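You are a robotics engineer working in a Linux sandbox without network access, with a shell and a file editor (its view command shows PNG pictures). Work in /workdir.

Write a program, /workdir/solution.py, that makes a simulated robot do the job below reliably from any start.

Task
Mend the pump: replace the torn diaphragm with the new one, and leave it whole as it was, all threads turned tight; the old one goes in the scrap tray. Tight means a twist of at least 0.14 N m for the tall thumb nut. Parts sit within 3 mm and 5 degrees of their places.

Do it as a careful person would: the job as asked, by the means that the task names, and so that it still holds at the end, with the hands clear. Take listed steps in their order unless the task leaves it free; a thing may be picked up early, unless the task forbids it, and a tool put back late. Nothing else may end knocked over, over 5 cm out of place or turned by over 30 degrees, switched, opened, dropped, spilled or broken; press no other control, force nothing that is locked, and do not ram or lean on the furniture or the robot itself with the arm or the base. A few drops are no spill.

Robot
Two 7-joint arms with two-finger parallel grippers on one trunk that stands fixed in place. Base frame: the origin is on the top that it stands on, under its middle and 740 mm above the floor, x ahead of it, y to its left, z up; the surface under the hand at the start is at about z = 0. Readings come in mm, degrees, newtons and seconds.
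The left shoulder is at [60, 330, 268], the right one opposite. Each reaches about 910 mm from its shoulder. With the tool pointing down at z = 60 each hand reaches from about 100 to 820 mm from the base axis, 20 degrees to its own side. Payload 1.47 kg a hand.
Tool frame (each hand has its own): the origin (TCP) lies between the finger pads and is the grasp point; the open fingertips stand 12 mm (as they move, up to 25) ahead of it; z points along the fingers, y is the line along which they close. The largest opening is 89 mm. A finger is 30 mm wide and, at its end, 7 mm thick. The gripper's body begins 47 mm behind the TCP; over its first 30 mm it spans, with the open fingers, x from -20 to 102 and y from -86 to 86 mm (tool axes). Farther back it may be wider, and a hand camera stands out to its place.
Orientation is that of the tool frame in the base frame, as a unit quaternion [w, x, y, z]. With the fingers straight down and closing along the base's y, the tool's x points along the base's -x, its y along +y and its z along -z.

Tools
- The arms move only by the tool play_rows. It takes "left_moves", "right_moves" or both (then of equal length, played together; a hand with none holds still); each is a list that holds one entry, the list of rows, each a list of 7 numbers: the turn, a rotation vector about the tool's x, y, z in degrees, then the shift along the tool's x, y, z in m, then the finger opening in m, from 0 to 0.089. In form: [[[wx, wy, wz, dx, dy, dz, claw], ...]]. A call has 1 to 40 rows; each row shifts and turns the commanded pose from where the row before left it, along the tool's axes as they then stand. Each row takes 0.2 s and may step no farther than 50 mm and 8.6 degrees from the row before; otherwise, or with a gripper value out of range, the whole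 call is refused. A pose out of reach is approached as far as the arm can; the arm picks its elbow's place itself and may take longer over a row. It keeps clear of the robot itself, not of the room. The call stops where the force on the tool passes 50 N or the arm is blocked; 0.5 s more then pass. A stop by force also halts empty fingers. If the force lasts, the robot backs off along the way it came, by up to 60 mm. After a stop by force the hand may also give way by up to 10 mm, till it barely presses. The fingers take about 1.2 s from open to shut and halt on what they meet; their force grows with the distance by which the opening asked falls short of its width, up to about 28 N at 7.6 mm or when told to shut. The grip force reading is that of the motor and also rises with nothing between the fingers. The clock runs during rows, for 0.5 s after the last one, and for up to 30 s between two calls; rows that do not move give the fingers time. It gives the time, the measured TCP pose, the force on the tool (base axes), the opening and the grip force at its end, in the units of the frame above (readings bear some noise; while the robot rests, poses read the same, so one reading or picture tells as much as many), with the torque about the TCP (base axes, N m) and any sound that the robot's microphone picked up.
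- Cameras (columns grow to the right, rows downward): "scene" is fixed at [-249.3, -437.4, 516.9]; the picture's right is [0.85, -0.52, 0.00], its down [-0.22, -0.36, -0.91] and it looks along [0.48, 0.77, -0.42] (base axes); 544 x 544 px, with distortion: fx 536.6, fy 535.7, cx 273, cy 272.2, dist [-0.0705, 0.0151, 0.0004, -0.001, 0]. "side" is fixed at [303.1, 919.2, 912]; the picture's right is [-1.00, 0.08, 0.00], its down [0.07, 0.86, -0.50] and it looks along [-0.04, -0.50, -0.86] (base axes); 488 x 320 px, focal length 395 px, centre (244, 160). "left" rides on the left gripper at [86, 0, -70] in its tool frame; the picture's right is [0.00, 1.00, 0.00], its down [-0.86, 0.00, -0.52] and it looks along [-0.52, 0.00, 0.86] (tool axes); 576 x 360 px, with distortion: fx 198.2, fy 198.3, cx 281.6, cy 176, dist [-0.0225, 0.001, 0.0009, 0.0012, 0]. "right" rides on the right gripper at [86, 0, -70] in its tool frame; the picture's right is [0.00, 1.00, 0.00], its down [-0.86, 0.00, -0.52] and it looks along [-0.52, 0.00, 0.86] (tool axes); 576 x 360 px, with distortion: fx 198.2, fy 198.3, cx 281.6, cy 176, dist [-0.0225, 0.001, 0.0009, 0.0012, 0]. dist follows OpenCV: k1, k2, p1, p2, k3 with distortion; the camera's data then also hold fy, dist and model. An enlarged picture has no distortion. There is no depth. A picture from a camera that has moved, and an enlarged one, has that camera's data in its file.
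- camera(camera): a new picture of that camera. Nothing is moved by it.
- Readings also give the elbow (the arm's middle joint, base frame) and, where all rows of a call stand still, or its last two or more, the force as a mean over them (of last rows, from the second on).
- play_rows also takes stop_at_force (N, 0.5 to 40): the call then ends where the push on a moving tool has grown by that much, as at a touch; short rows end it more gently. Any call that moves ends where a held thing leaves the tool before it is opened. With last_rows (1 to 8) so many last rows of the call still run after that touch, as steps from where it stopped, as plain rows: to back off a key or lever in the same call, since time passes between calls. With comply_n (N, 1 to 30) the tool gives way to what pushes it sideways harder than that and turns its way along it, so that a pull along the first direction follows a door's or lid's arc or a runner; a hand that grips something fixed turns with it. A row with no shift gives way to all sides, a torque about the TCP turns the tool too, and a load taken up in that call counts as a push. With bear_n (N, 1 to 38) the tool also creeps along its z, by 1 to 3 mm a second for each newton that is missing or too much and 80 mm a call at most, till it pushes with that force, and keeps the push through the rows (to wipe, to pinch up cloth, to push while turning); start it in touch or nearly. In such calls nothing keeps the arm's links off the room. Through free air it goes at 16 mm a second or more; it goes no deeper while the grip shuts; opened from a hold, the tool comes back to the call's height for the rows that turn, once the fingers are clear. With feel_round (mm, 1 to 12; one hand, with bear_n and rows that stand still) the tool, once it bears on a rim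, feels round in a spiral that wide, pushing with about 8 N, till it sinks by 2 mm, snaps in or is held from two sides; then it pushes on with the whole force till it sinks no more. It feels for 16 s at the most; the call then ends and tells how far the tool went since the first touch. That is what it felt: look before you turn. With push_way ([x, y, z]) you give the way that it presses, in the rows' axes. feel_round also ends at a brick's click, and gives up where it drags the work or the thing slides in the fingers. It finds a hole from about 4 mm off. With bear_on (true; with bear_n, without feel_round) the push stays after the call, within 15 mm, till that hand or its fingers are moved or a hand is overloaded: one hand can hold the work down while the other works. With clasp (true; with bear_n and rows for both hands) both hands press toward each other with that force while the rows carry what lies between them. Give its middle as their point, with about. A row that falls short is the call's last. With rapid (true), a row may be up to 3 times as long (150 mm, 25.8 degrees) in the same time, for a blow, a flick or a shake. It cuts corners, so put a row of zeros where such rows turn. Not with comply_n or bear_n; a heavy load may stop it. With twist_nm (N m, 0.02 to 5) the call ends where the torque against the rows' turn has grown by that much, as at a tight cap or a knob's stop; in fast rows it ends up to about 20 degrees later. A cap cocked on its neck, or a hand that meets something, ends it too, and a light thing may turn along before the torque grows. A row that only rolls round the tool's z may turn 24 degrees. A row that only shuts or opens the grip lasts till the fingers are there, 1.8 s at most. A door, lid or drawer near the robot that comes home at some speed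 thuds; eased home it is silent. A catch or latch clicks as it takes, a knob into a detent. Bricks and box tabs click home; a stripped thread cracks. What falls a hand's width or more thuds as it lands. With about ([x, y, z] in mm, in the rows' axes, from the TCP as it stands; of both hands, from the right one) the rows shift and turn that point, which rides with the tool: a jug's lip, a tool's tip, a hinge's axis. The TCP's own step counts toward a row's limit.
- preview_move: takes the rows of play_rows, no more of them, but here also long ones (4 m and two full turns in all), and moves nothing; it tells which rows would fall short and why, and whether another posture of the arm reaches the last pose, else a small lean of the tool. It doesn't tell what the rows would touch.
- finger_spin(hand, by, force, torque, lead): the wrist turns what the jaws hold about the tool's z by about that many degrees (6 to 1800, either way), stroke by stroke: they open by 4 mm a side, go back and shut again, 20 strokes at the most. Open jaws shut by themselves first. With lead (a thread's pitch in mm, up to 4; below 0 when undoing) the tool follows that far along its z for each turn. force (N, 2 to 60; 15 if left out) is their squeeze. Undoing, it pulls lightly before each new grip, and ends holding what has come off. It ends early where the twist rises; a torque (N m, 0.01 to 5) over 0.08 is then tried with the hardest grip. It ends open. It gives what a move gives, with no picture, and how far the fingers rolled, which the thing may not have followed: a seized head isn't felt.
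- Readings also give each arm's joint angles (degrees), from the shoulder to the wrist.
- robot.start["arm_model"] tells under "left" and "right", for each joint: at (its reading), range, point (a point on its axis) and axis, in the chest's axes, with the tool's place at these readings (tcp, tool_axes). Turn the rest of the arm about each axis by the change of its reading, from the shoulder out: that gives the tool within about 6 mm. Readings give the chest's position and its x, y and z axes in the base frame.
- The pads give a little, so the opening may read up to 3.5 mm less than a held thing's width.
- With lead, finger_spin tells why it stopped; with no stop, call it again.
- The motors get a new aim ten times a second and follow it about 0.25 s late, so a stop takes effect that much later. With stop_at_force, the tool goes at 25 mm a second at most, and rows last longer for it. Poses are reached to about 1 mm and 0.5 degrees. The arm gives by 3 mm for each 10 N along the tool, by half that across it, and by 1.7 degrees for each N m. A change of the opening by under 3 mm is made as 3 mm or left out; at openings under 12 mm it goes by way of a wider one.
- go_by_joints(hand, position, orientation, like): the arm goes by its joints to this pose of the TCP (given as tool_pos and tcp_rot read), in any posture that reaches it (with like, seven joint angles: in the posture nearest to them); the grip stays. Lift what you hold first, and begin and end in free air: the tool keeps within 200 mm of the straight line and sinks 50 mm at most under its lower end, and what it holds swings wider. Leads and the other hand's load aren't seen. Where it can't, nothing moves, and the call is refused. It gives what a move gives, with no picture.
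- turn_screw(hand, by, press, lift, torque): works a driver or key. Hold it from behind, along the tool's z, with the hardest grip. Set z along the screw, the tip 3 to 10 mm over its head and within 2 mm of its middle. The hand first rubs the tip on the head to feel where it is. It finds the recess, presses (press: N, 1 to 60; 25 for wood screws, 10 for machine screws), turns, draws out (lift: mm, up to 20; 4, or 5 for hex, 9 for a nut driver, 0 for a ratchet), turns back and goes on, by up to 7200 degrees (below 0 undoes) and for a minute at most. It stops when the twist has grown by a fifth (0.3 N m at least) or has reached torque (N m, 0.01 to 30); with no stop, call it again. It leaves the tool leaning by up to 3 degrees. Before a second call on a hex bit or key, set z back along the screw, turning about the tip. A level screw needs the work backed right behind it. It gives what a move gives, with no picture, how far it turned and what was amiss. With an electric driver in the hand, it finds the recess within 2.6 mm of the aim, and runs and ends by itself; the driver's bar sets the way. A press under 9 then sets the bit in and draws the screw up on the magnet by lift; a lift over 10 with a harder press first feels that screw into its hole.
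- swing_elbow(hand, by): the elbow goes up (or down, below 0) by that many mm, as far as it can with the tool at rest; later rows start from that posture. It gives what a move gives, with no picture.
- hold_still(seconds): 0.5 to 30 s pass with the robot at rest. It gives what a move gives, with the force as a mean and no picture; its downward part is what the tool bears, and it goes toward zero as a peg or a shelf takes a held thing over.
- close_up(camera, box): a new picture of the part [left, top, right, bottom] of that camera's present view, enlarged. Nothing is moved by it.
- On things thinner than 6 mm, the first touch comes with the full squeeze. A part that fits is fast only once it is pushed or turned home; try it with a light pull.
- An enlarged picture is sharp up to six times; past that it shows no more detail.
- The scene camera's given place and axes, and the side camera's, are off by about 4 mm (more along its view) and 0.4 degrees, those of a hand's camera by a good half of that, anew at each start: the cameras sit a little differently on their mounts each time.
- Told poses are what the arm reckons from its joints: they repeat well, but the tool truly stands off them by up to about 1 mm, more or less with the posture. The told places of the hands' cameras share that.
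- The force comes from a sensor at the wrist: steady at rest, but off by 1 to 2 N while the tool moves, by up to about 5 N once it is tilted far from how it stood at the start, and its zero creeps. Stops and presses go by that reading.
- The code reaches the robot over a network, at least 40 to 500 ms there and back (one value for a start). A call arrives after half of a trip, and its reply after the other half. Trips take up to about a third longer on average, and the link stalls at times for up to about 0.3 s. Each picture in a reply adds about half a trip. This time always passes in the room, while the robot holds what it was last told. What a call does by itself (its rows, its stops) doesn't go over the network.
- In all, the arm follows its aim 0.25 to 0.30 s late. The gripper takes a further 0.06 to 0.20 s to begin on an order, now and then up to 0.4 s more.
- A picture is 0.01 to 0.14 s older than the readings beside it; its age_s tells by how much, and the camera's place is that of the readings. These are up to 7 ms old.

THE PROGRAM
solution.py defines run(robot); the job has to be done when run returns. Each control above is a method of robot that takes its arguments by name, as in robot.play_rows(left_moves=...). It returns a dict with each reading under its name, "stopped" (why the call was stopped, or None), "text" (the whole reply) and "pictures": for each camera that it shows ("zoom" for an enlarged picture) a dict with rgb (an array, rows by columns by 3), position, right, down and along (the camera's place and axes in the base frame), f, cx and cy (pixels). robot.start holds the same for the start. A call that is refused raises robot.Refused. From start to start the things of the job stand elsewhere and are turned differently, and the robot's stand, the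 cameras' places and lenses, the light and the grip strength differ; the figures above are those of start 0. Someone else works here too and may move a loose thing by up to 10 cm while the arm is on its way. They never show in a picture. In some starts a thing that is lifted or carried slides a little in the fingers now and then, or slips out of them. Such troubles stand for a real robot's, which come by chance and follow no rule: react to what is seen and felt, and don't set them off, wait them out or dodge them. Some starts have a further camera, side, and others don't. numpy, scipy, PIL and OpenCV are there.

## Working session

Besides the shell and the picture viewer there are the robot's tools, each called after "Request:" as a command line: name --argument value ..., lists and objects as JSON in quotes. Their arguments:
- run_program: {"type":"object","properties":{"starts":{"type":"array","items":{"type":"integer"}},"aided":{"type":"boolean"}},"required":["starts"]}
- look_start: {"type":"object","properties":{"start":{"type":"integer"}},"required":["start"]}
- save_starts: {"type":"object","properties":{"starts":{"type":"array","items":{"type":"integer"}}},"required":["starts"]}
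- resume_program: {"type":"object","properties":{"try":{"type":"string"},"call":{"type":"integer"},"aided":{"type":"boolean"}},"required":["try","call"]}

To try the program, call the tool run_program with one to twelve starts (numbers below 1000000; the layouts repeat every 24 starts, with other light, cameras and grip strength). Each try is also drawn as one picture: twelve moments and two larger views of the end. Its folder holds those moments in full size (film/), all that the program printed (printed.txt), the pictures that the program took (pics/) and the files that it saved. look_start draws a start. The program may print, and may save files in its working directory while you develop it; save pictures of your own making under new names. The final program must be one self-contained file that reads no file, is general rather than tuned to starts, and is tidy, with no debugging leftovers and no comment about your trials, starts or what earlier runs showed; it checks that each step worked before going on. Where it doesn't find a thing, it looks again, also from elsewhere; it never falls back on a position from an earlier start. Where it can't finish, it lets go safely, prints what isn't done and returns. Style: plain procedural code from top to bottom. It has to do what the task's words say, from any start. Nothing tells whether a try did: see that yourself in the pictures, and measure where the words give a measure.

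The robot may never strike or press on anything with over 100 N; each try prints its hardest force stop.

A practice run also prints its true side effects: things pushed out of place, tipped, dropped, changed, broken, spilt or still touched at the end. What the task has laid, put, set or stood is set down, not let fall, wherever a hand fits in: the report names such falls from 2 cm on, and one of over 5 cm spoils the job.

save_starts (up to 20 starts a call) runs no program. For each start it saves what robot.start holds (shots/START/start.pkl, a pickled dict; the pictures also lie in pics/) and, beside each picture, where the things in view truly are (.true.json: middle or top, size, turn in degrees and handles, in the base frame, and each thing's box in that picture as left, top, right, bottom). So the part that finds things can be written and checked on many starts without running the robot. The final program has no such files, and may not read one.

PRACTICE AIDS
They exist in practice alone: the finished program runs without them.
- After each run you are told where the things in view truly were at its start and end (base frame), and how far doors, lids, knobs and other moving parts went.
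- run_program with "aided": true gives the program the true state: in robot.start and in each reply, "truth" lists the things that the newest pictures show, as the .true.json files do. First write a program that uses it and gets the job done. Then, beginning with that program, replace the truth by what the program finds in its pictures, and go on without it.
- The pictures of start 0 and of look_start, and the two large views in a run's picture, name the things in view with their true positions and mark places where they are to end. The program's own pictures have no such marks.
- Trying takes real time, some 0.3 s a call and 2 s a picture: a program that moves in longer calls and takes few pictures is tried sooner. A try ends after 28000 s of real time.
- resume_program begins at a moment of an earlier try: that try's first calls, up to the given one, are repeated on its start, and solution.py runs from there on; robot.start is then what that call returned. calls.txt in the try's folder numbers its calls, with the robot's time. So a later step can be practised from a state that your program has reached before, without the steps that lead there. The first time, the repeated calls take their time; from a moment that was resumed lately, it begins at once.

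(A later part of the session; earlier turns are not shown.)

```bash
                    raise Unfinished(f"the {name} doesn't turn tight")
                return
            del bot.fitted[name]
            bot.at[name][2] = 0
            bot.astray.add(name)
        elif holding(bot):
            park(bot)
    raise Unfinished(f"the {name} doesn't go into its place")


def leave_off(bot):
    """Put down what the hand holds and take the hand clear."""
    if holding(bot):
        try:
            park(bot)
        except Unfinished:
            lower(bot, above(here(bot), -here(bot)[2]))
            let_go(bot, 55)
    if "pump" in bot.at:
        view_from_above(bot, pump_top(bot), (200, 150))


def run(robot):
    bot = SimpleNamespace(robot=robot, reply=robot.start, views=[], tint={}, at={}, held=None, astray=set(),
                          mount={hand: np.zeros(6) for hand in BASES},
                          fitted={name: part.seat for name, part in PARTS.items() if name != "new diaphragm"})
    steps = [*[(take_off, name, "take off") for name in (*NUTS, "pump head", "valve plate")],
             (scrap, "torn diaphragm", "scrap"),
             *[(put_on, name, "fit") for name in ("new diaphragm", "valve plate", "pump head", *NUTS)]]
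    try:
        get_ready(bot)
        while steps:
            steps[0][0](bot, steps[0][1])
            steps.pop(0)
        print("The pump is mended and the torn diaphragm lies in the scrap tray.")
    except (Unfinished, robot.Refused) as reason:
        print(f"Stopped: {reason}. Not done:", ", ".join(f"{verb} the {name}" for _, name, verb in steps))
    leave_off(bot)
E
cat > src/z_debug.py <<'E'


# ==== debug wrappers (development only)
import time as _t, traceback as _tb, pickle as _pk
np.set_printoptions(suppress=True, precision=2, linewidth=200)
_B = {}
def _log(*a):
    with open('log.txt', 'a') as f: print(f"{_B['bot'].reply['time']:6.1f}" if 'bot' in _B else '', '  ' * _B.get('d', 0), *a, file=f)
def _short(x):
    if isinstance(x, np.ndarray): return str(x.round(2)) if x.size < 8 else f'<{x.shape}>'
    if isinstance(x, (float, np.floating)): return f'{x:.2f}'
    if isinstance(x, tuple) and len(x) < 4: return '(' + ', '.join(_short(y) for y in x) + ')'
    if isinstance(x, (str, int, bool, np.bool_, np.integer, type(None))): return str(x)[:170]
    return '.'
def _wrap(name, enter=False):
    f = globals()[name]
    def g(*a, **k):
        if a and isinstance(a[0], SimpleNamespace): _B['bot'] = a[0]
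        if enter: _log('>', name, *[_short(x) for x in a[1:] if _short(x) != '.'])
        _B['d'] = _B.get('d', 0) + 1; t = _t.process_time()
        try: r = f(*a, **k)
        finally: _B['d'] -= 1
        if not (name == 'refine' and _B.get('inloc')): _log(name, *[_short(x) for x in a[1:] if _short(x) != '.' and not enter], '->', _short(r if name != 'refine' or 'mount_slack' in k else r[::2]), f'cpu{_t.process_time() - t:.1f}' if _t.process_time() - t > 1 else '')
        return r
    globals()[name] = g
_locate0 = locate
def locate(*a):
    _B['inloc'] = True
    try: return _locate0(*a)
    finally: _B['inloc'] = False
for _n in ('get_ready', 'take_off', 'scrap', 'put_on', 'look_for_part', 'look_for_pump', 'fasten_nut', 'insert', 'grasp'): _wrap(_n, True)
for _n in ('locate', 'refine', 'approach', 'lower', 'straddle', 'tighten', 'on_seat', 'held_pose', 'spot_in_views', 'by_joints', 'set_down', 'lift'): _wrap(_n)
_call0 = call
def call(bot, tool, **k):
    _B['bot'] = bot; _B['n'] = _B.get('n', 0) + 1
    r = _call0(bot, tool, **k)
    if tool == 'preview_move' and 'short' in r['text']: _log('PREVIEW', len(k[bot.hand + '_moves'][0]), r['text'][r['text'].find('row'):][:110].replace('\n', ' '))
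    if r.get('stopped'): _log('STOP', r['stopped'][11:90], reading(bot, 'tool_pos'), 'F', reading(bot, 'ft_force'), 'T', reading(bot, 'torque')[2], 'w', reading(bot, 'gripper_width'))
    if 'heard' in r['text']: _log('HEARD', r['text'][r['text'].find('heard'):][:40].replace('\n', ' '))
    if tool in ('close_up', 'camera'):
        tr = [(t['name'][:9], t['centre'], t['yaw'], t['tilt']) for t in r.get('truth', []) if 'centre' in t]
        new = [t for t in tr if t not in _B.setdefault('tr', [])]; _B['tr'] += new
        _log('pic call', _B['n'], 'at', reading(bot, 'tool_pos'), 'roll %.0f' % polar_here(bot)[3], 'J', reading(bot, 'joint angles')[[0, 2, 6]], *(['TRUTH', new] if new else []))
    return r
_run0 = run
def run(robot):
    try: _run0(robot)
    except Exception: _log(_tb.format_exc()); raise
    _log('END cpu', round(_t.process_time()))
E
cat > build.sh <<'E'
#!/bin/sh
cd /workdir
cat src/a_shapes.py src/b_vision.py src/c_motion.py src/d_job.py > final.py
if [ "$1" = final ]; then cp final.py solution.py; else cat final.py src/z_debug.py > solution.py; fi
python3 -m py_compile solution.py && (python3 -m pyflakes final.py 2>/dev/null; wc -l final.py)
E
chmod +x build.sh; ./build.sh; grep -h -i "preview\|fall short" runs/006_start3/printed.txt runs/006_start3/log.txt 2>/dev/null | head -3 | cut -c1-400
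```

```text
1224 final.py
1 left hand would fall short: row 17, 18, 19 (row 17: the arm would meet the robot's body; short by 0.0 mm and 5.0 degrees; no clear posture reaches the last pose from here; it does with the tool turned by [0.0, 15.0, 0.0] degrees about the base axes)
-1 left hand would fall short: row 17, 18, 19 (row 17: the arm would meet the robot's body; short by 0.0 mm and 5.0 degrees; no clear posture reaches the last pose from here; it does with the tool turned by [0.0, 15.0, 0.0] degrees about the base axes)
left hand would fall short: row 1 (row 1: the arm would meet the robot's body; short by 20.0 mm and 0.0 degrees; no clear posture reaches the last pose from here; it does with the tool turned by [-5.0, 14.0, 0.0] degrees about the base axes)
```

Request:
run_program --starts '[4,5]' --aided true

```text
start 4: the program ran to its end; ended at 888 s after 404 calls; force stops 1, the hardest at 62 N; side effects: none; picture: runs/015_start4/film.png
truly, at the start (base frame, mm): vacuum pump middle [312.0, 360.0, 78.0], turned -84.0 degrees; new diaphragm middle [-132.0, 125.0, 25.0], turned -141.0 degrees; valve plate middle [318.0, 300.0, 119.0], turned -84.0 degrees; pump head middle [319.0, 293.0, 139.0], turned -84.0 degrees; tall thumb nut middle [357.0, 304.0, 154.0], turned -84.0 degrees; tall thumb nut middle [298.0, 333.0, 154.0], turned -84.0 degrees; tall thumb nut middle [306.0, 263.0, 154.0], turned -84.0 degrees; scrap top [434.0, 587.0, 4.0], turned -141.0 degrees; pump leaflet middle [501.0, 154.0, 133.0], turned -147.0 degrees; scrap tray middle [434.0, 587.0, 13.0], turned -141.0 degrees
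truly, at the end (base frame, mm): vacuum pump middle [311.0, 360.0, 78.0], turned -84.0 degrees; new diaphragm middle [317.0, 301.0, 107.0], turned -48.0 degrees; valve plate middle [317.0, 301.0, 119.0], turned -84.0 degrees; pump head middle [318.0, 292.0, 139.0], turned -84.0 degrees; tall thumb nut middle [356.0, 304.0, 154.0], turned 106.0 degrees; tall thumb nut middle [297.0, 333.0, 154.0], turned 61.0 degrees; tall thumb nut middle [305.0, 263.0, 154.0], turned -39.0 degrees; torn diaphragm middle [443.0, 591.0, 11.0], turned -37.0 degrees; scrap top [434.0, 587.0, 4.0], turned -141.0 degrees; pump leaflet middle [501.0, 154.0, 133.0], turned -147.0 degrees
The pump is mended and the torn diaphragm lies in the scrap tray.

start 5: the program ran to its end; ended at 378 s after 157 calls; force stops 0; side effects: none; picture: runs/015_start5/film.png
truly, at the start (base frame, mm): vacuum pump middle [147.0, -99.0, 78.0], turned 80.0 degrees; new diaphragm middle [198.0, 96.0, 25.0], turned 81.0 degrees; valve plate middle [157.0, -40.0, 119.0], turned 80.0 degrees; pump head middle [159.0, -33.0, 139.0], turned 80.0 degrees; tall thumb nut middle [119.0, -33.0, 154.0], turned 80.0 degrees; tall thumb nut middle [167.0, -78.0, 154.0], turned 80.0 degrees; tall thumb nut middle [180.0, -8.0, 154.0], turned 80.0 degrees; scrap top [231.0, -621.0, 4.0], turned 75.0 degrees; spares board middle [198.0, 96.0, 9.0], turned 81.0 degrees; scrap tray middle [231.0, -621.0, 13.0], turned 75.0 degrees
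truly, at the end (base frame, mm): vacuum pump middle [147.0, -99.0, 78.0], turned 80.0 degrees; new diaphragm middle [198.0, 96.0, 25.0], turned 81.0 degrees; valve plate middle [158.0, -40.0, 119.0], turned 80.0 degrees; pump head middle [160.0, -33.0, 139.0], turned 80.0 degrees; tall thumb nut middle [86.0, 116.0, 13.0], turned -92.0 degrees; tall thumb nut middle [266.0, -124.0, 13.0], turned -131.0 degrees; tall thumb nut middle [266.0, -4.0, 13.0], turned -117.0 degrees; scrap top [231.0, -621.0, 4.0], turned 75.0 degrees; spares board middle [198.0, 96.0, 9.0], turned 81.0 degrees
Stopped: there is no place to put the pump head. Not done: take off the pump head, take off the valve plate, scrap the torn diaphragm, fit the new diaphragm, fit the valve plate, fit the pump head, fit the first nut, fit the second nut, fit the third nut
```

```bash
cd /workdir && ls && ls runs | tail -5 && ls runs/015_start4 && grep -n "STOP\|PREVIEW\|HEARD" runs/015_start4/log.txt | cut -c1-260 | head -80
```

```text
__pycache__
build.sh
dev
final.py
lay.py
mont.py
mounts.json
pics
runs
shots
show.py
solution.py
src
start0
summ.py
t1.py
t2.py
t3.py
t4.py
t5.py
t6.py
t7.py
t8.py
truth24.json
truth24.py
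vt.py
014_start501
014_start502
014_start503
015_start4
015_start5
calls.txt
film
film.png
log.txt
pics
printed.txt
solution.py
22:  30.8      STOP ght hand): the force on the tool passed its limit at 62 N (the readings are fro [ 319.4 -103.4  942.2] F [1.1 0.  0.8] T 0.12 w 88.9
58: 147.2        STOP row 6 (left hand): the force on the tool changed by as much as was asked; the c [436.4 371.3  25.1] F [0.3 0.  0.9] T 0.03 w 21.7
79: 240.7        STOP row 7 (left hand): the force on the tool changed by as much as was asked; the c [460.6 311.4  25.8] F [ 0.2  0.  -0.2] T 0.03 w 21.7
97: 326.6      STOP row 3 (left hand): the force on the tool changed by as much as was asked; the c [304.5 262.8 174.5] F [ 2.7  0.5 -0.6] T 0.04 w 21.7
113: 382.1        STOP row 7 (left hand): the force on the tool changed by as much as was asked; the c [424.6 443.6  25.9] F [ 0.4  0.2 -0.3] T 0.03 w 20.6
128: 407.7        STOP row 7 (left hand): the force on the tool changed by as much as was asked; the c [556.7 455.9  45.8] F [ 0.3  0.3 -2.2] T 0.03 w 25.9
143: 434.7        STOP row 7 (left hand): the force on the tool changed by as much as was asked; the c [148.1  47.7  41.9] F [ 0.6  0.1 -2.8] T 0.04 w 16.1
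160: 461.1        STOP row 6 (left hand): the force on the tool changed by as much as was asked; the c [439.9 588.5  40.5] F [0.6 0.2 0.2] T 0.05 w 14.7
178: 496.1        STOP row 18 (left hand): the force on the tool changed by as much as was asked; the  [316.8 299.9 133.1] F [0.2 0.3 0.7] T 0.04 w 14.7
204: 521.7        STOP row 5 (left hand): the force on the tool changed by as much as was asked; the c [318.  296.6 196.2] F [ 0.6  0.6 -3. ] T 0.02 w 16.1
206: 530.0      STOP row 2 (left hand): it sank and bears again, or is held from two sides; the comm [317.8 298.3 146.7] F [ 0.5 -0.6 -2.1] T 0.04 w 16.1
231: 557.6        STOP row 13 (left hand): the force on the tool changed by as much as was asked; the  [317.9 300.7 166.9] F [ 0.5  0.1 -2.5] T 0.04 w 25.9
257: 581.6        STOP row 6 (left hand): the force on the tool changed by as much as was asked; the c [356.7 304.1 173. ] F [ 0.6 -0.2  0.5] T 0.04 w 21.3
270: 654.6      STOP row 5 (left hand): the torque grew by the amount asked; the commanded pose is n [356.5 303.4 181.1] F [ 0.8 -1.2 -0.1] T 0.01 w 21.3
271: 661.9        STOP row 6 (left hand): the torque grew by the amount asked; the commanded pose is n [356.  305.2 180.9] F [-0.1  0.3  0.3] T -0.03 w 22.0
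297: 685.5        STOP row 5 (left hand): the force on the tool changed by as much as was asked; the c [296.3 332.3 180.3] F [0.3 0.9 0.2] T 0.04 w 21.7
299: 689.2      STOP row 2 (left hand): it sank and bears again, or is held from two sides; the comm [297.6 334.2 172.3] F [0.2 0.1 0.3] T 0.05 w 21.7
311: 762.8      STOP row 5 (left hand): the torque grew by the amount asked; the commanded pose is n [297.6 332.7 180.7] F [-0.5 -2.4  0. ] T -0.07 w 21.3
312: 770.9        STOP row 10 (left hand): the torque grew by the amount asked; the commanded pose is  [297.4 333.7 180.3] F [0.2 0.6 0. ] T -0.13 w 21.3
338: 797.6        STOP row 6 (left hand): the force on the tool changed by as much as was asked; the c [304.9 262.8 172.6] F [0.1 0.3 0.6] T 0.03 w 20.6
351: 873.1      STOP row 4 (left hand): the torque grew by the amount asked; the commanded pose is n [304.8 263.4 180.2] F [-0.5  1.5  0.4] T -0.01 w 22.0
352: 881.0        STOP row 8 (left hand): the torque grew by the amount asked; the commanded pose is n [304.7 263.  180.9] F [ 0.6  0.1 -0.1] T -0.04 w 21.7
```

```bash
cd /workdir && cat src/a_shapes.py src/c_motion.py
```

```text
"""Replace the diaphragm of the vacuum pump.

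Lengths are in mm and angles in degrees, in the base frame. The pose of a thing
is [x, y, z, yaw] of the middle of its underside. The pose of a hand is
[x, y, z, yaw, lean] of the TCP: fingers down, the camera's side toward yaw,
and the wrist leaning that way by lean.
"""
import itertools
import re
from collections import namedtuple
from types import SimpleNamespace

import cv2
import numpy as np
from scipy.optimize import least_squares
from scipy.spatial.transform import Rotation


# ---------------------------------------------------------------- shapes

Solid = namedtuple("Solid", "x y half_x half_y radius low high paint sharp")


def unit(angle):
    return np.stack([np.cos(np.radians(angle)), np.sin(np.radians(angle))], -1)


def wrap(angle):
    return (angle + 180) % 360 - 180


def bearing(vector):
    return np.degrees(np.arctan2(vector[..., 1], vector[..., 0]))


def spin(yaw):
    c, s = unit(yaw)
    return np.array([[c, -s, 0], [s, c, 0], [0, 0, 1]])


def to_base(pose, points):
    return np.asarray(points, float) @ spin(pose[3]).T + pose[:3]


def to_local(pose, points):
    return (np.asarray(points, float) - pose[:3]) @ spin(pose[3])


def disc(radius, low, high, paint, at=(0, 0), sharp=True):
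    return Solid(*at, 0, 0, radius, low, high, paint, sharp)


def block(length, width, low, high, paint, at=(0, 0), sharp=True):
    return Solid(*at, length / 2, width / 2, 0, low, high, paint, sharp)


def shifted(solids, x, y, z):
    return [s._replace(x=s.x + x, y=s.y + y, low=s.low + z, high=s.high + z) for s in solids]


def side_gap(solid, points):
    x = np.abs(points[..., 0] - solid.x) - solid.half_x
    y = np.abs(points[..., 1] - solid.y) - solid.half_y
    return np.hypot(np.maximum(x, 0), np.maximum(y, 0)) + np.minimum(np.maximum(x, y), 0) - solid.radius


def gap(solids, points):
    """Distance from each point to the nearest solid, below zero inside. Flat marks don't count."""
    least = np.full(points.shape[:-1], np.inf)
    for s in solids:
        if s.high > s.low:
            side, up = side_gap(s, points), np.maximum(s.low - points[..., 2], points[..., 2] - s.high)
            outside = np.hypot(np.maximum(side, 0), np.maximum(up, 0))
            least = np.minimum(least, outside + np.minimum(np.maximum(side, up), 0))
    return least


def outline(solid, height, spacing):
    """Points round a solid at one height, and the bearings of their outward normals."""
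    if solid.radius:
        normals = np.linspace(0, 360, int(np.clip(6.3 * solid.radius / spacing, 12, 72)), endpoint=False)
        points = solid.radius * unit(normals)
    else:
        half, points, normals = np.array([solid.half_x, solid.half_y]), [], []
        for normal in (0, 90, 180, 270):
            count = int(np.clip(2 * np.abs(unit(normal + 90)) @ half / spacing, 2, 14))
            points += [half * (unit(normal) + k * unit(normal + 90)) for k in np.linspace(-0.8, 0.8, count)]
            normals += [normal] * count
    return np.column_stack([np.add(points, [solid.x, solid.y]), np.full(len(points), height)]), np.array(normals)


STUDS = 39.2 * unit(np.array([90, 205, 335]))
STUD_TOP = 155
MARK = (0, -44.8)

PUMP = [block(230, 110, 0, 8, "dark", (-60, 0)),
        block(92, 92, 8, 90, "case", sharp=False),
        block(98, 82, 8, 76, "blue", (-96, 0), sharp=False),
        block(98, 56, 76, 90, "blue", (-96, 0), sharp=False),
        block(24, 76, 8, 90, "dark", (-157, 0), sharp=False),
        block(43, 43, 90, 112, "dark", (-86, 0), sharp=False),
        disc(48, 90, 105, "metal"),
        disc(29.5, 105, 105, "metal"),
        *[disc(2.9, 105, STUD_TOP, None, at) for at in STUDS]]
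PLATE = [disc(48, 0, 16, "metal"),
         *[disc(3.8, 16, 16, None, at) for at in STUDS],
         block(6, 6.4, 16, 16, "red", MARK),
         block(38, 16, 16, 27, "brass"),
         *[disc(5.2, 27, 27, "dark", (x, 0)) for x in (-10, 10)]]
HEAD = [disc(48, 0, 20, "metal"),
        *[disc(3.8, 20, 20, None, at) for at in STUDS],
        block(6, 6.4, 20, 20, "red", MARK),
        *[disc(4, 6, 14, "brass", r * unit(25), sharp=False) for r in (53, 59, 65)],
        disc(12.6, 21, 35, "dark")]
NUT = [disc(6.7, 0, 16.5, "dark"), disc(10.8, 16.5, 26, "dark"), disc(3.4, 26, 26, "dark")]
NEW = [disc(28, 0, 4.5, "dark"), disc(10.6, 4.5, 14.5, "metal")]
TORN = [disc(28, 0, 4.5, "worn"), disc(10.6, 4.5, 14.5, "metal")]
TABLE = [block(1360, 800, 0, 0, "table")]
BOARD = [block(100, 100, 0, 18, "wood")]
TRAY = [block(130, 110, 0, 4, "red", sharp=False),
        *[block(130, 3, 4, 25, "red", (0, y)) for y in (-53.5, 53.5)],
        *[block(3, 110, 4, 25, "red", (x, 0)) for x in (-63.5, 63.5)]]
LEAFLET = [block(420, 193, 0, 3, None),
           *[block(420, 156 - 0.566 * z, z, z + 33, "print", (0, 0.283 * z - 18), False) for z in range(3, 232, 33)],
           block(420, 3, 262, 265, None, (0, 54)),
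           *[block(30, 30, z, z, "plain", (x, 0.566 * z - 96), False) for z in (69, 135, 201) for x in (-245, 245)],
           block(400, 12, 300, 300, "plain", (0, 74), False)]

# A part's place on the pump; the TCP's height over its underside, the jaws' opening before the grip
# and in it; the hand's yaws against the part that grip it, and those that fit between the studs.
Part = namedtuple("Part", "shape seat grip opening width yaws pump_yaws")
BETWEEN_STUDS = (32, 90, 148, 212, 270, 328)
NUTS = ("first nut", "second nut", "third nut")
PARTS = {
    "torn diaphragm": Part(TORN, (0, 0, 100), 31, 30, 15.5, None, BETWEEN_STUDS),
    "new diaphragm": Part(NEW, (0, 0, 100), 31, 30, 15.5, None, BETWEEN_STUDS),
    "valve plate": Part(PLATE, (0, 0, 105), 41.5, 25, 16, (0, 180), (0, 180)),
    "pump head": Part(HEAD, (0, 0, 121), 46.5, 38, 26, range(0, 360, 30), range(0, 360, 30)),
    **{name: Part(NUT, (*at, 141), 26, 31, 21.6, None, bearing(at) + np.array([-25, 0, 25, 155, 180, 205]))
       for name, at in zip(NUTS, STUDS)},
}
SHAPES = {"pump": PUMP, "tray": TRAY, "board": BOARD, "leaflet": LEAFLET,
          **{name: part.shape for name, part in PARTS.items()}}


# ---------------------------------------------------------------- moving

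BASES = {"left": np.array([60, 330]), "right": np.array([60, -330])}
TRUNK = [disc(45, 0, 60, None, (-30, 0)), block(120, 50, 0, 125, None, (-10, 0)),
         *[disc(26, z, z + 60, None, (14 - 0.21 * z, 0)) for z in range(120, 780, 60)],
         *[disc(radius, 0, top, None, at) for at in BASES.values() for radius, top in ((66, 15), (40, 330))]]
ROLLS = np.arange(-150, 151, 15)


class Unfinished(Exception):
    """A step that can't be done."""


def call(bot, tool, **arguments):
    reply = getattr(bot.robot, tool)(**arguments)
    if "left_tool_pos" in reply:
        bot.reply = reply
    return reply


def reading(bot, name):
    return np.array(bot.reply[f"{bot.hand}_{name}"], float)


def measured(bot):
    return reading(bot, "tool_pos"), Rotation.from_quat(np.roll(reading(bot, "tcp_rot"), -1)).as_matrix()


def tool_axes(pose):
    return spin(pose[3]) @ Rotation.from_euler("y", pose[4], degrees=True).as_matrix() @ np.diag([1, -1, -1])


def here(bot):
    place, axes = bot.aim
    return np.array([*place, bearing(axes[:, 1]) + 90, np.degrees(np.arctan2(-axes[2, 0], -axes[2, 2]))])


def above(pose, height):
    return pose + np.array([0, 0, height, 0, 0])


def after_row(aim, row):
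    return aim[0] + aim[1] @ row[3:6] * 1000, aim[1] @ Rotation.from_rotvec(row[:3], degrees=True).as_matrix()


def rows_through(bot, poses):
    rows, aim = [], bot.aim
    for pose in poses:
        turn = Rotation.from_matrix(aim[1].T @ tool_axes(pose)).as_rotvec(degrees=True)
        shift = aim[1].T @ (pose[:3] - aim[0]) / 1000
        rows.append([*turn.round(1).tolist(), *shift.round(4).tolist(), bot.opening / 1000])
        aim = after_row(aim, rows[-1])
    return rows


def play(bot, rows, **options):
    """Play rows and keep track of the commanded pose. Gives the reason if they were stopped."""
    for first in range(0, len(rows), 40):
        stopped = call(bot, "play_rows", **{f"{bot.hand}_moves": [rows[first:first + 40]]}, **options)["stopped"]
        for row in rows[first:first + 40]:
            bot.aim = after_row(bot.aim, row)
        place, axes = measured(bot)
        off = Rotation.from_matrix(axes.T @ bot.aim[1]).magnitude()
        if stopped or np.linalg.norm(place - bot.aim[0]) > 4 or off > np.radians(2):
            bot.aim = place, axes
        if stopped:
            return stopped
    return None


def set_jaws(bot, opening):
    if opening != bot.opening:
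        bot.opening = opening
        play(bot, [[0] * 6 + [opening / 1000]])


def effort(poses, step):
    """The rows needed from the first pose to each of the others."""
    change = np.diff(poses, axis=0)
    rows = np.maximum(np.linalg.norm(change[:, :3], axis=1) / step, np.linalg.norm(change[:, 3:], axis=1) / 7.8)
    return np.concatenate([[0], np.cumsum(rows + 1e-6)])


def paced(poses, step):
    rows = effort(poses, step)
    times = np.linspace(0, rows[-1], int(rows[-1]) + 2)[1:]
    return list(np.array([np.interp(times, rows, column) for column in np.transpose(poses)]).T)


def move(bot, pose, step=25, **options):
    start = here(bot)
    start[3] = pose[3] + wrap(start[3] - pose[3])
    return play(bot, rows_through(bot, paced([start, pose], step)), **options)


def lower(bot, pose, force=4):
    """Go straight to a pose over or under the hand, slowly, up to a touch. Gives the height reached."""
    stopped = move(bot, pose, 4, stop_at_force=force)
    height = reading(bot, "tool_pos")[2]
    if stopped and "row's line" in stopped:
        bot.aim = np.array([*pose[:2], height]), tool_axes(pose)
    return height


def by_joints(bot, place, axes, like):
    try:
        call(bot, "go_by_joints", hand=bot.hand, position=np.array(place, float).tolist(), like=list(map(float, like)),
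             orientation=np.roll(Rotation.from_matrix(axes).as_quat(), 1).tolist())
    except bot.robot.Refused:
        return False
    bot.aim = measured(bot)
    return True


def rows_in_reach(bot, rows):
    """How many of the rows the arm can play without meeting its limits or the robot."""
    text = call(bot, "preview_move", **{f"{bot.hand}_moves": [rows]})["text"]
    short = re.search(r"short.*?row (\d+)", text, re.S)
    return int(short[1]) - 1 if short else len(rows)


def polar(bot, poses):
    """Hand poses as [bearing, distance, z, roll, lean] about the arm's base; at no roll the camera is outermost."""
    offset = poses[..., :2] - BASES[bot.hand]
    return np.stack([bearing(offset), np.linalg.norm(offset, axis=-1), poses[..., 2],
                     wrap(poses[..., 3] - bearing(offset)), poses[..., 4]], -1)


def unpolar(bot, poses):
    xy = BASES[bot.hand] + poses[..., 1:2] * unit(poses[..., 0])
    return np.concatenate([xy, poses[..., 2:3], poses[..., :1] + poses[..., 3:4], poses[..., 4:]], -1)


def polar_here(bot):
    now = polar(bot, here(bot))
    wrist = reading(bot, "joint angles")[6] * (1 if bot.hand == "left" else -1)
    now[3] = wrist + wrap(now[3] - wrist)
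    return now


def rolled(bot, point, lean=0):
    """Hand poses at a point, at all the rolls that the wrist allows."""
    return [np.array([*point, bearing(point[:2] - BASES[bot.hand]) + roll, lean]) for roll in ROLLS]


def hand_balls(bot):
    """Balls [x, y, z, radius] round the hand and its load, with z up from the TCP."""
    half = (PARTS[bot.held].width if bot.held else bot.opening) / 2
    balls = [(x, side * y, z, radius) for side in (-1, 1) for x, y, z, radius in (
        (-8, half + 2, -16, 8), (8, half + 2, -16, 8), (0, half + 5, 8, 17), (0, half + 18, 45, 26),
        (0, 25, 100, 45), (0, 25, 150, 45), (78, 18, 76, 30))]
    balls += [(-35, 0, 115, 35), (45, 0, 130, 40), (0, 0, 205, 48), (0, 0, 260, 52), (0, 0, 300, 48)]
    if bot.held:
        part = PARTS[bot.held]
        reach = max(np.hypot(s.x, s.y) + s.radius for s in part.shape)
        balls += [(*(max(reach - 10, 0) * unit(angle)), 10 - part.grip, 10) for angle in range(0, 360, 36)]
    return np.array(balls, float)


def clearance(bot, poses, skip=()):
    """The least room that the hand, its load and the forearm have at each pose; below zero where out of reach."""
    x, y, z, radii = hand_balls(bot).T
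    (cos, sin), (upright, leaning) = (np.moveaxis(unit(poses[..., k, None]), -1, 0) for k in (3, 4))
    x, z = x * upright + z * leaning, z * upright - x * leaning
    centres = poses[..., None, :3] + np.stack([x * cos - y * sin, x * sin + y * cos, z], -1)
    flange = poses[..., :3] + 247 * np.concatenate([leaning * cos, leaning * sin, upright], -1)
    outward = unit(bearing(flange[..., :2] - BASES[bot.hand]))
    out, up = np.linalg.norm(flange[..., :2] - BASES[bot.hand], axis=-1) - 76, flange[..., 2] - 268
    stretch = np.hypot(out, up)
    elbow = 298 * unit(np.degrees(np.arctan2(up, out) + np.arccos(np.clip(
        (stretch ** 2 + 298 ** 2 - 351 ** 2) / (2 * 298 * stretch), -1, 1))))
    arm = elbow[..., None, :] + np.linspace(0, 1, 6)[:, None] * (np.stack([out, up], -1) - elbow)[..., None, :]
    arm = np.concatenate([BASES[bot.hand] + arm[..., :1] * outward[..., None, :], arm[..., 1:] + 268], -1)
    idle = [disc(70, 150, 1000, None, at) for hand, at in BASES.items() if hand != bot.hand]
    room = np.minimum((gap(TRUNK + idle, centres) - radii).min(-1), gap(TRUNK[:-4] + idle, arm).min(-1) - 45)
    room = np.minimum(room, (centres[..., 2] - radii)[..., radii > 20].min(-1))
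    for name, pose in bot.at.items():
        if name not in skip and name != bot.held:
            room = np.minimum(room, (gap(SHAPES[name], to_local(pose, centres)) - radii).min(-1) - 5)
    return np.where((139 < stretch) & (stretch < 635), room, -100)


def best_heights(bot, track, start, goal):
    """The cheapest heights along a level track: few steps, room to spare, and a load kept low."""
    floor = 25 + (PARTS[bot.held].grip if bot.held else 30)
    levels = np.unique([start, goal, *np.arange(floor, 400, 30)])
    poses = np.repeat(track[:, None], len(levels), 1)
    poses[..., 2] = levels
    room = np.where(levels < floor, -100, clearance(bot, poses))
    for end, height in ((0, start), (-1, goal)):
        straight_up = (levels >= height) & (levels <= height + 60)
        room[end, straight_up] = np.maximum(room[end, straight_up], 1)
    toll = 2 * np.maximum(25 - room, 0) + (0.2 if bot.held else 0.002) * levels
    climb = np.abs(levels[:, None] - levels)
    costs, steps = np.where(levels == start, 0, np.inf), []
    for free, price in zip(room > 0, toll):
        blocked = np.cumsum(~free)
        open_way = (blocked[:, None] == blocked) & free[:, None] & free
        total = costs[:, None] + np.where(open_way, climb + 50 * (climb > 0) + np.maximum(price[:, None], price), np.inf)
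        steps.append(total.argmin(0))
        costs = total.min(0)
    chosen = [np.flatnonzero(levels == goal)[0]]
    for step in steps[::-1]:
        chosen.append(step[chosen[-1]])
    return costs[chosen[0]], levels[chosen[::-1]]


def routes(bot, goal):
    """Clear ways to a pose round the arm's base, the best first, each a list of level and upright legs."""
    start, end, found = polar_here(bot), polar(bot, goal), []
    share = np.linspace(0, 1, 41)
    bulge = np.minimum(np.minimum(share, 1 - share) / 0.3, 1)
    for distance, roll in itertools.product((None, 185, 250, 330, 430), (None, -90, -40, 40, 90)):
        track = start + share[:, None] * (end - start)
        track[:, 2] = 0
        for k, via in ((1, distance), (3, roll)):
            if via is not None:
                track[:, k] += bulge * (via - track[:, k])
        track = unpolar(bot, track)
        length = 40 * effort(track, 40)[-1]
        if found and length > min(cost for cost, _ in found) + 150:
            continue
        track = np.array([track[0], *paced(track, 25)])
        cost, heights = best_heights(bot, track, start[2], end[2])
        legs = [[above(track[0], heights[0])]]
        for pose, old, new in zip(track, heights, heights[1:]):
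            legs[-1].append(above(pose, old))
            if new != old:
                legs += [[above(pose, old), above(pose, new)], [above(pose, new)]]
        if cost < np.inf:
            found.append((cost + length, [leg for leg in legs if effort([leg[0], *leg], 1)[-1] > 0.05]))
    return [legs for _, legs in sorted(found, key=lambda route: route[0])]


def approach(bot, goals, hover=0, skip=(), prices=0):
    """Go over the handiest of the goals that the hand can get down to. Gives that goal, or None."""
    goals = np.array(goals)
    room = np.minimum(clearance(bot, goals, skip), clearance(bot, above(goals, hover)))
    rolls = polar(bot, goals)[:, 3]
    costs = prices + 0.3 * np.abs(rolls - polar_here(bot)[3]) + np.maximum(np.abs(rolls) - 110, 0) \
        + 3 * np.maximum(25 - room, 0)
    order = [k for k in np.argsort(costs) if room[k] > 0 and abs(rolls[k]) < 160]
    for goal in goals[order[:14]]:
        for legs in routes(bot, above(goal, hover))[:4]:
            poses = [pose for leg in legs for pose in [*paced(leg, 32 if bot.held else 42), leg[-1]]]
            outline_poses = [*poses[::len(poses) // 38 + 1], above(goal, hover), goal]
            reached = rows_in_reach(bot, rows_through(bot, outline_poses))
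            if reached == len(outline_poses):
                return None if poses and play(bot, rows_through(bot, poses)) else goal
            if reached >= len(outline_poses) - 3:
                break
    return None
```

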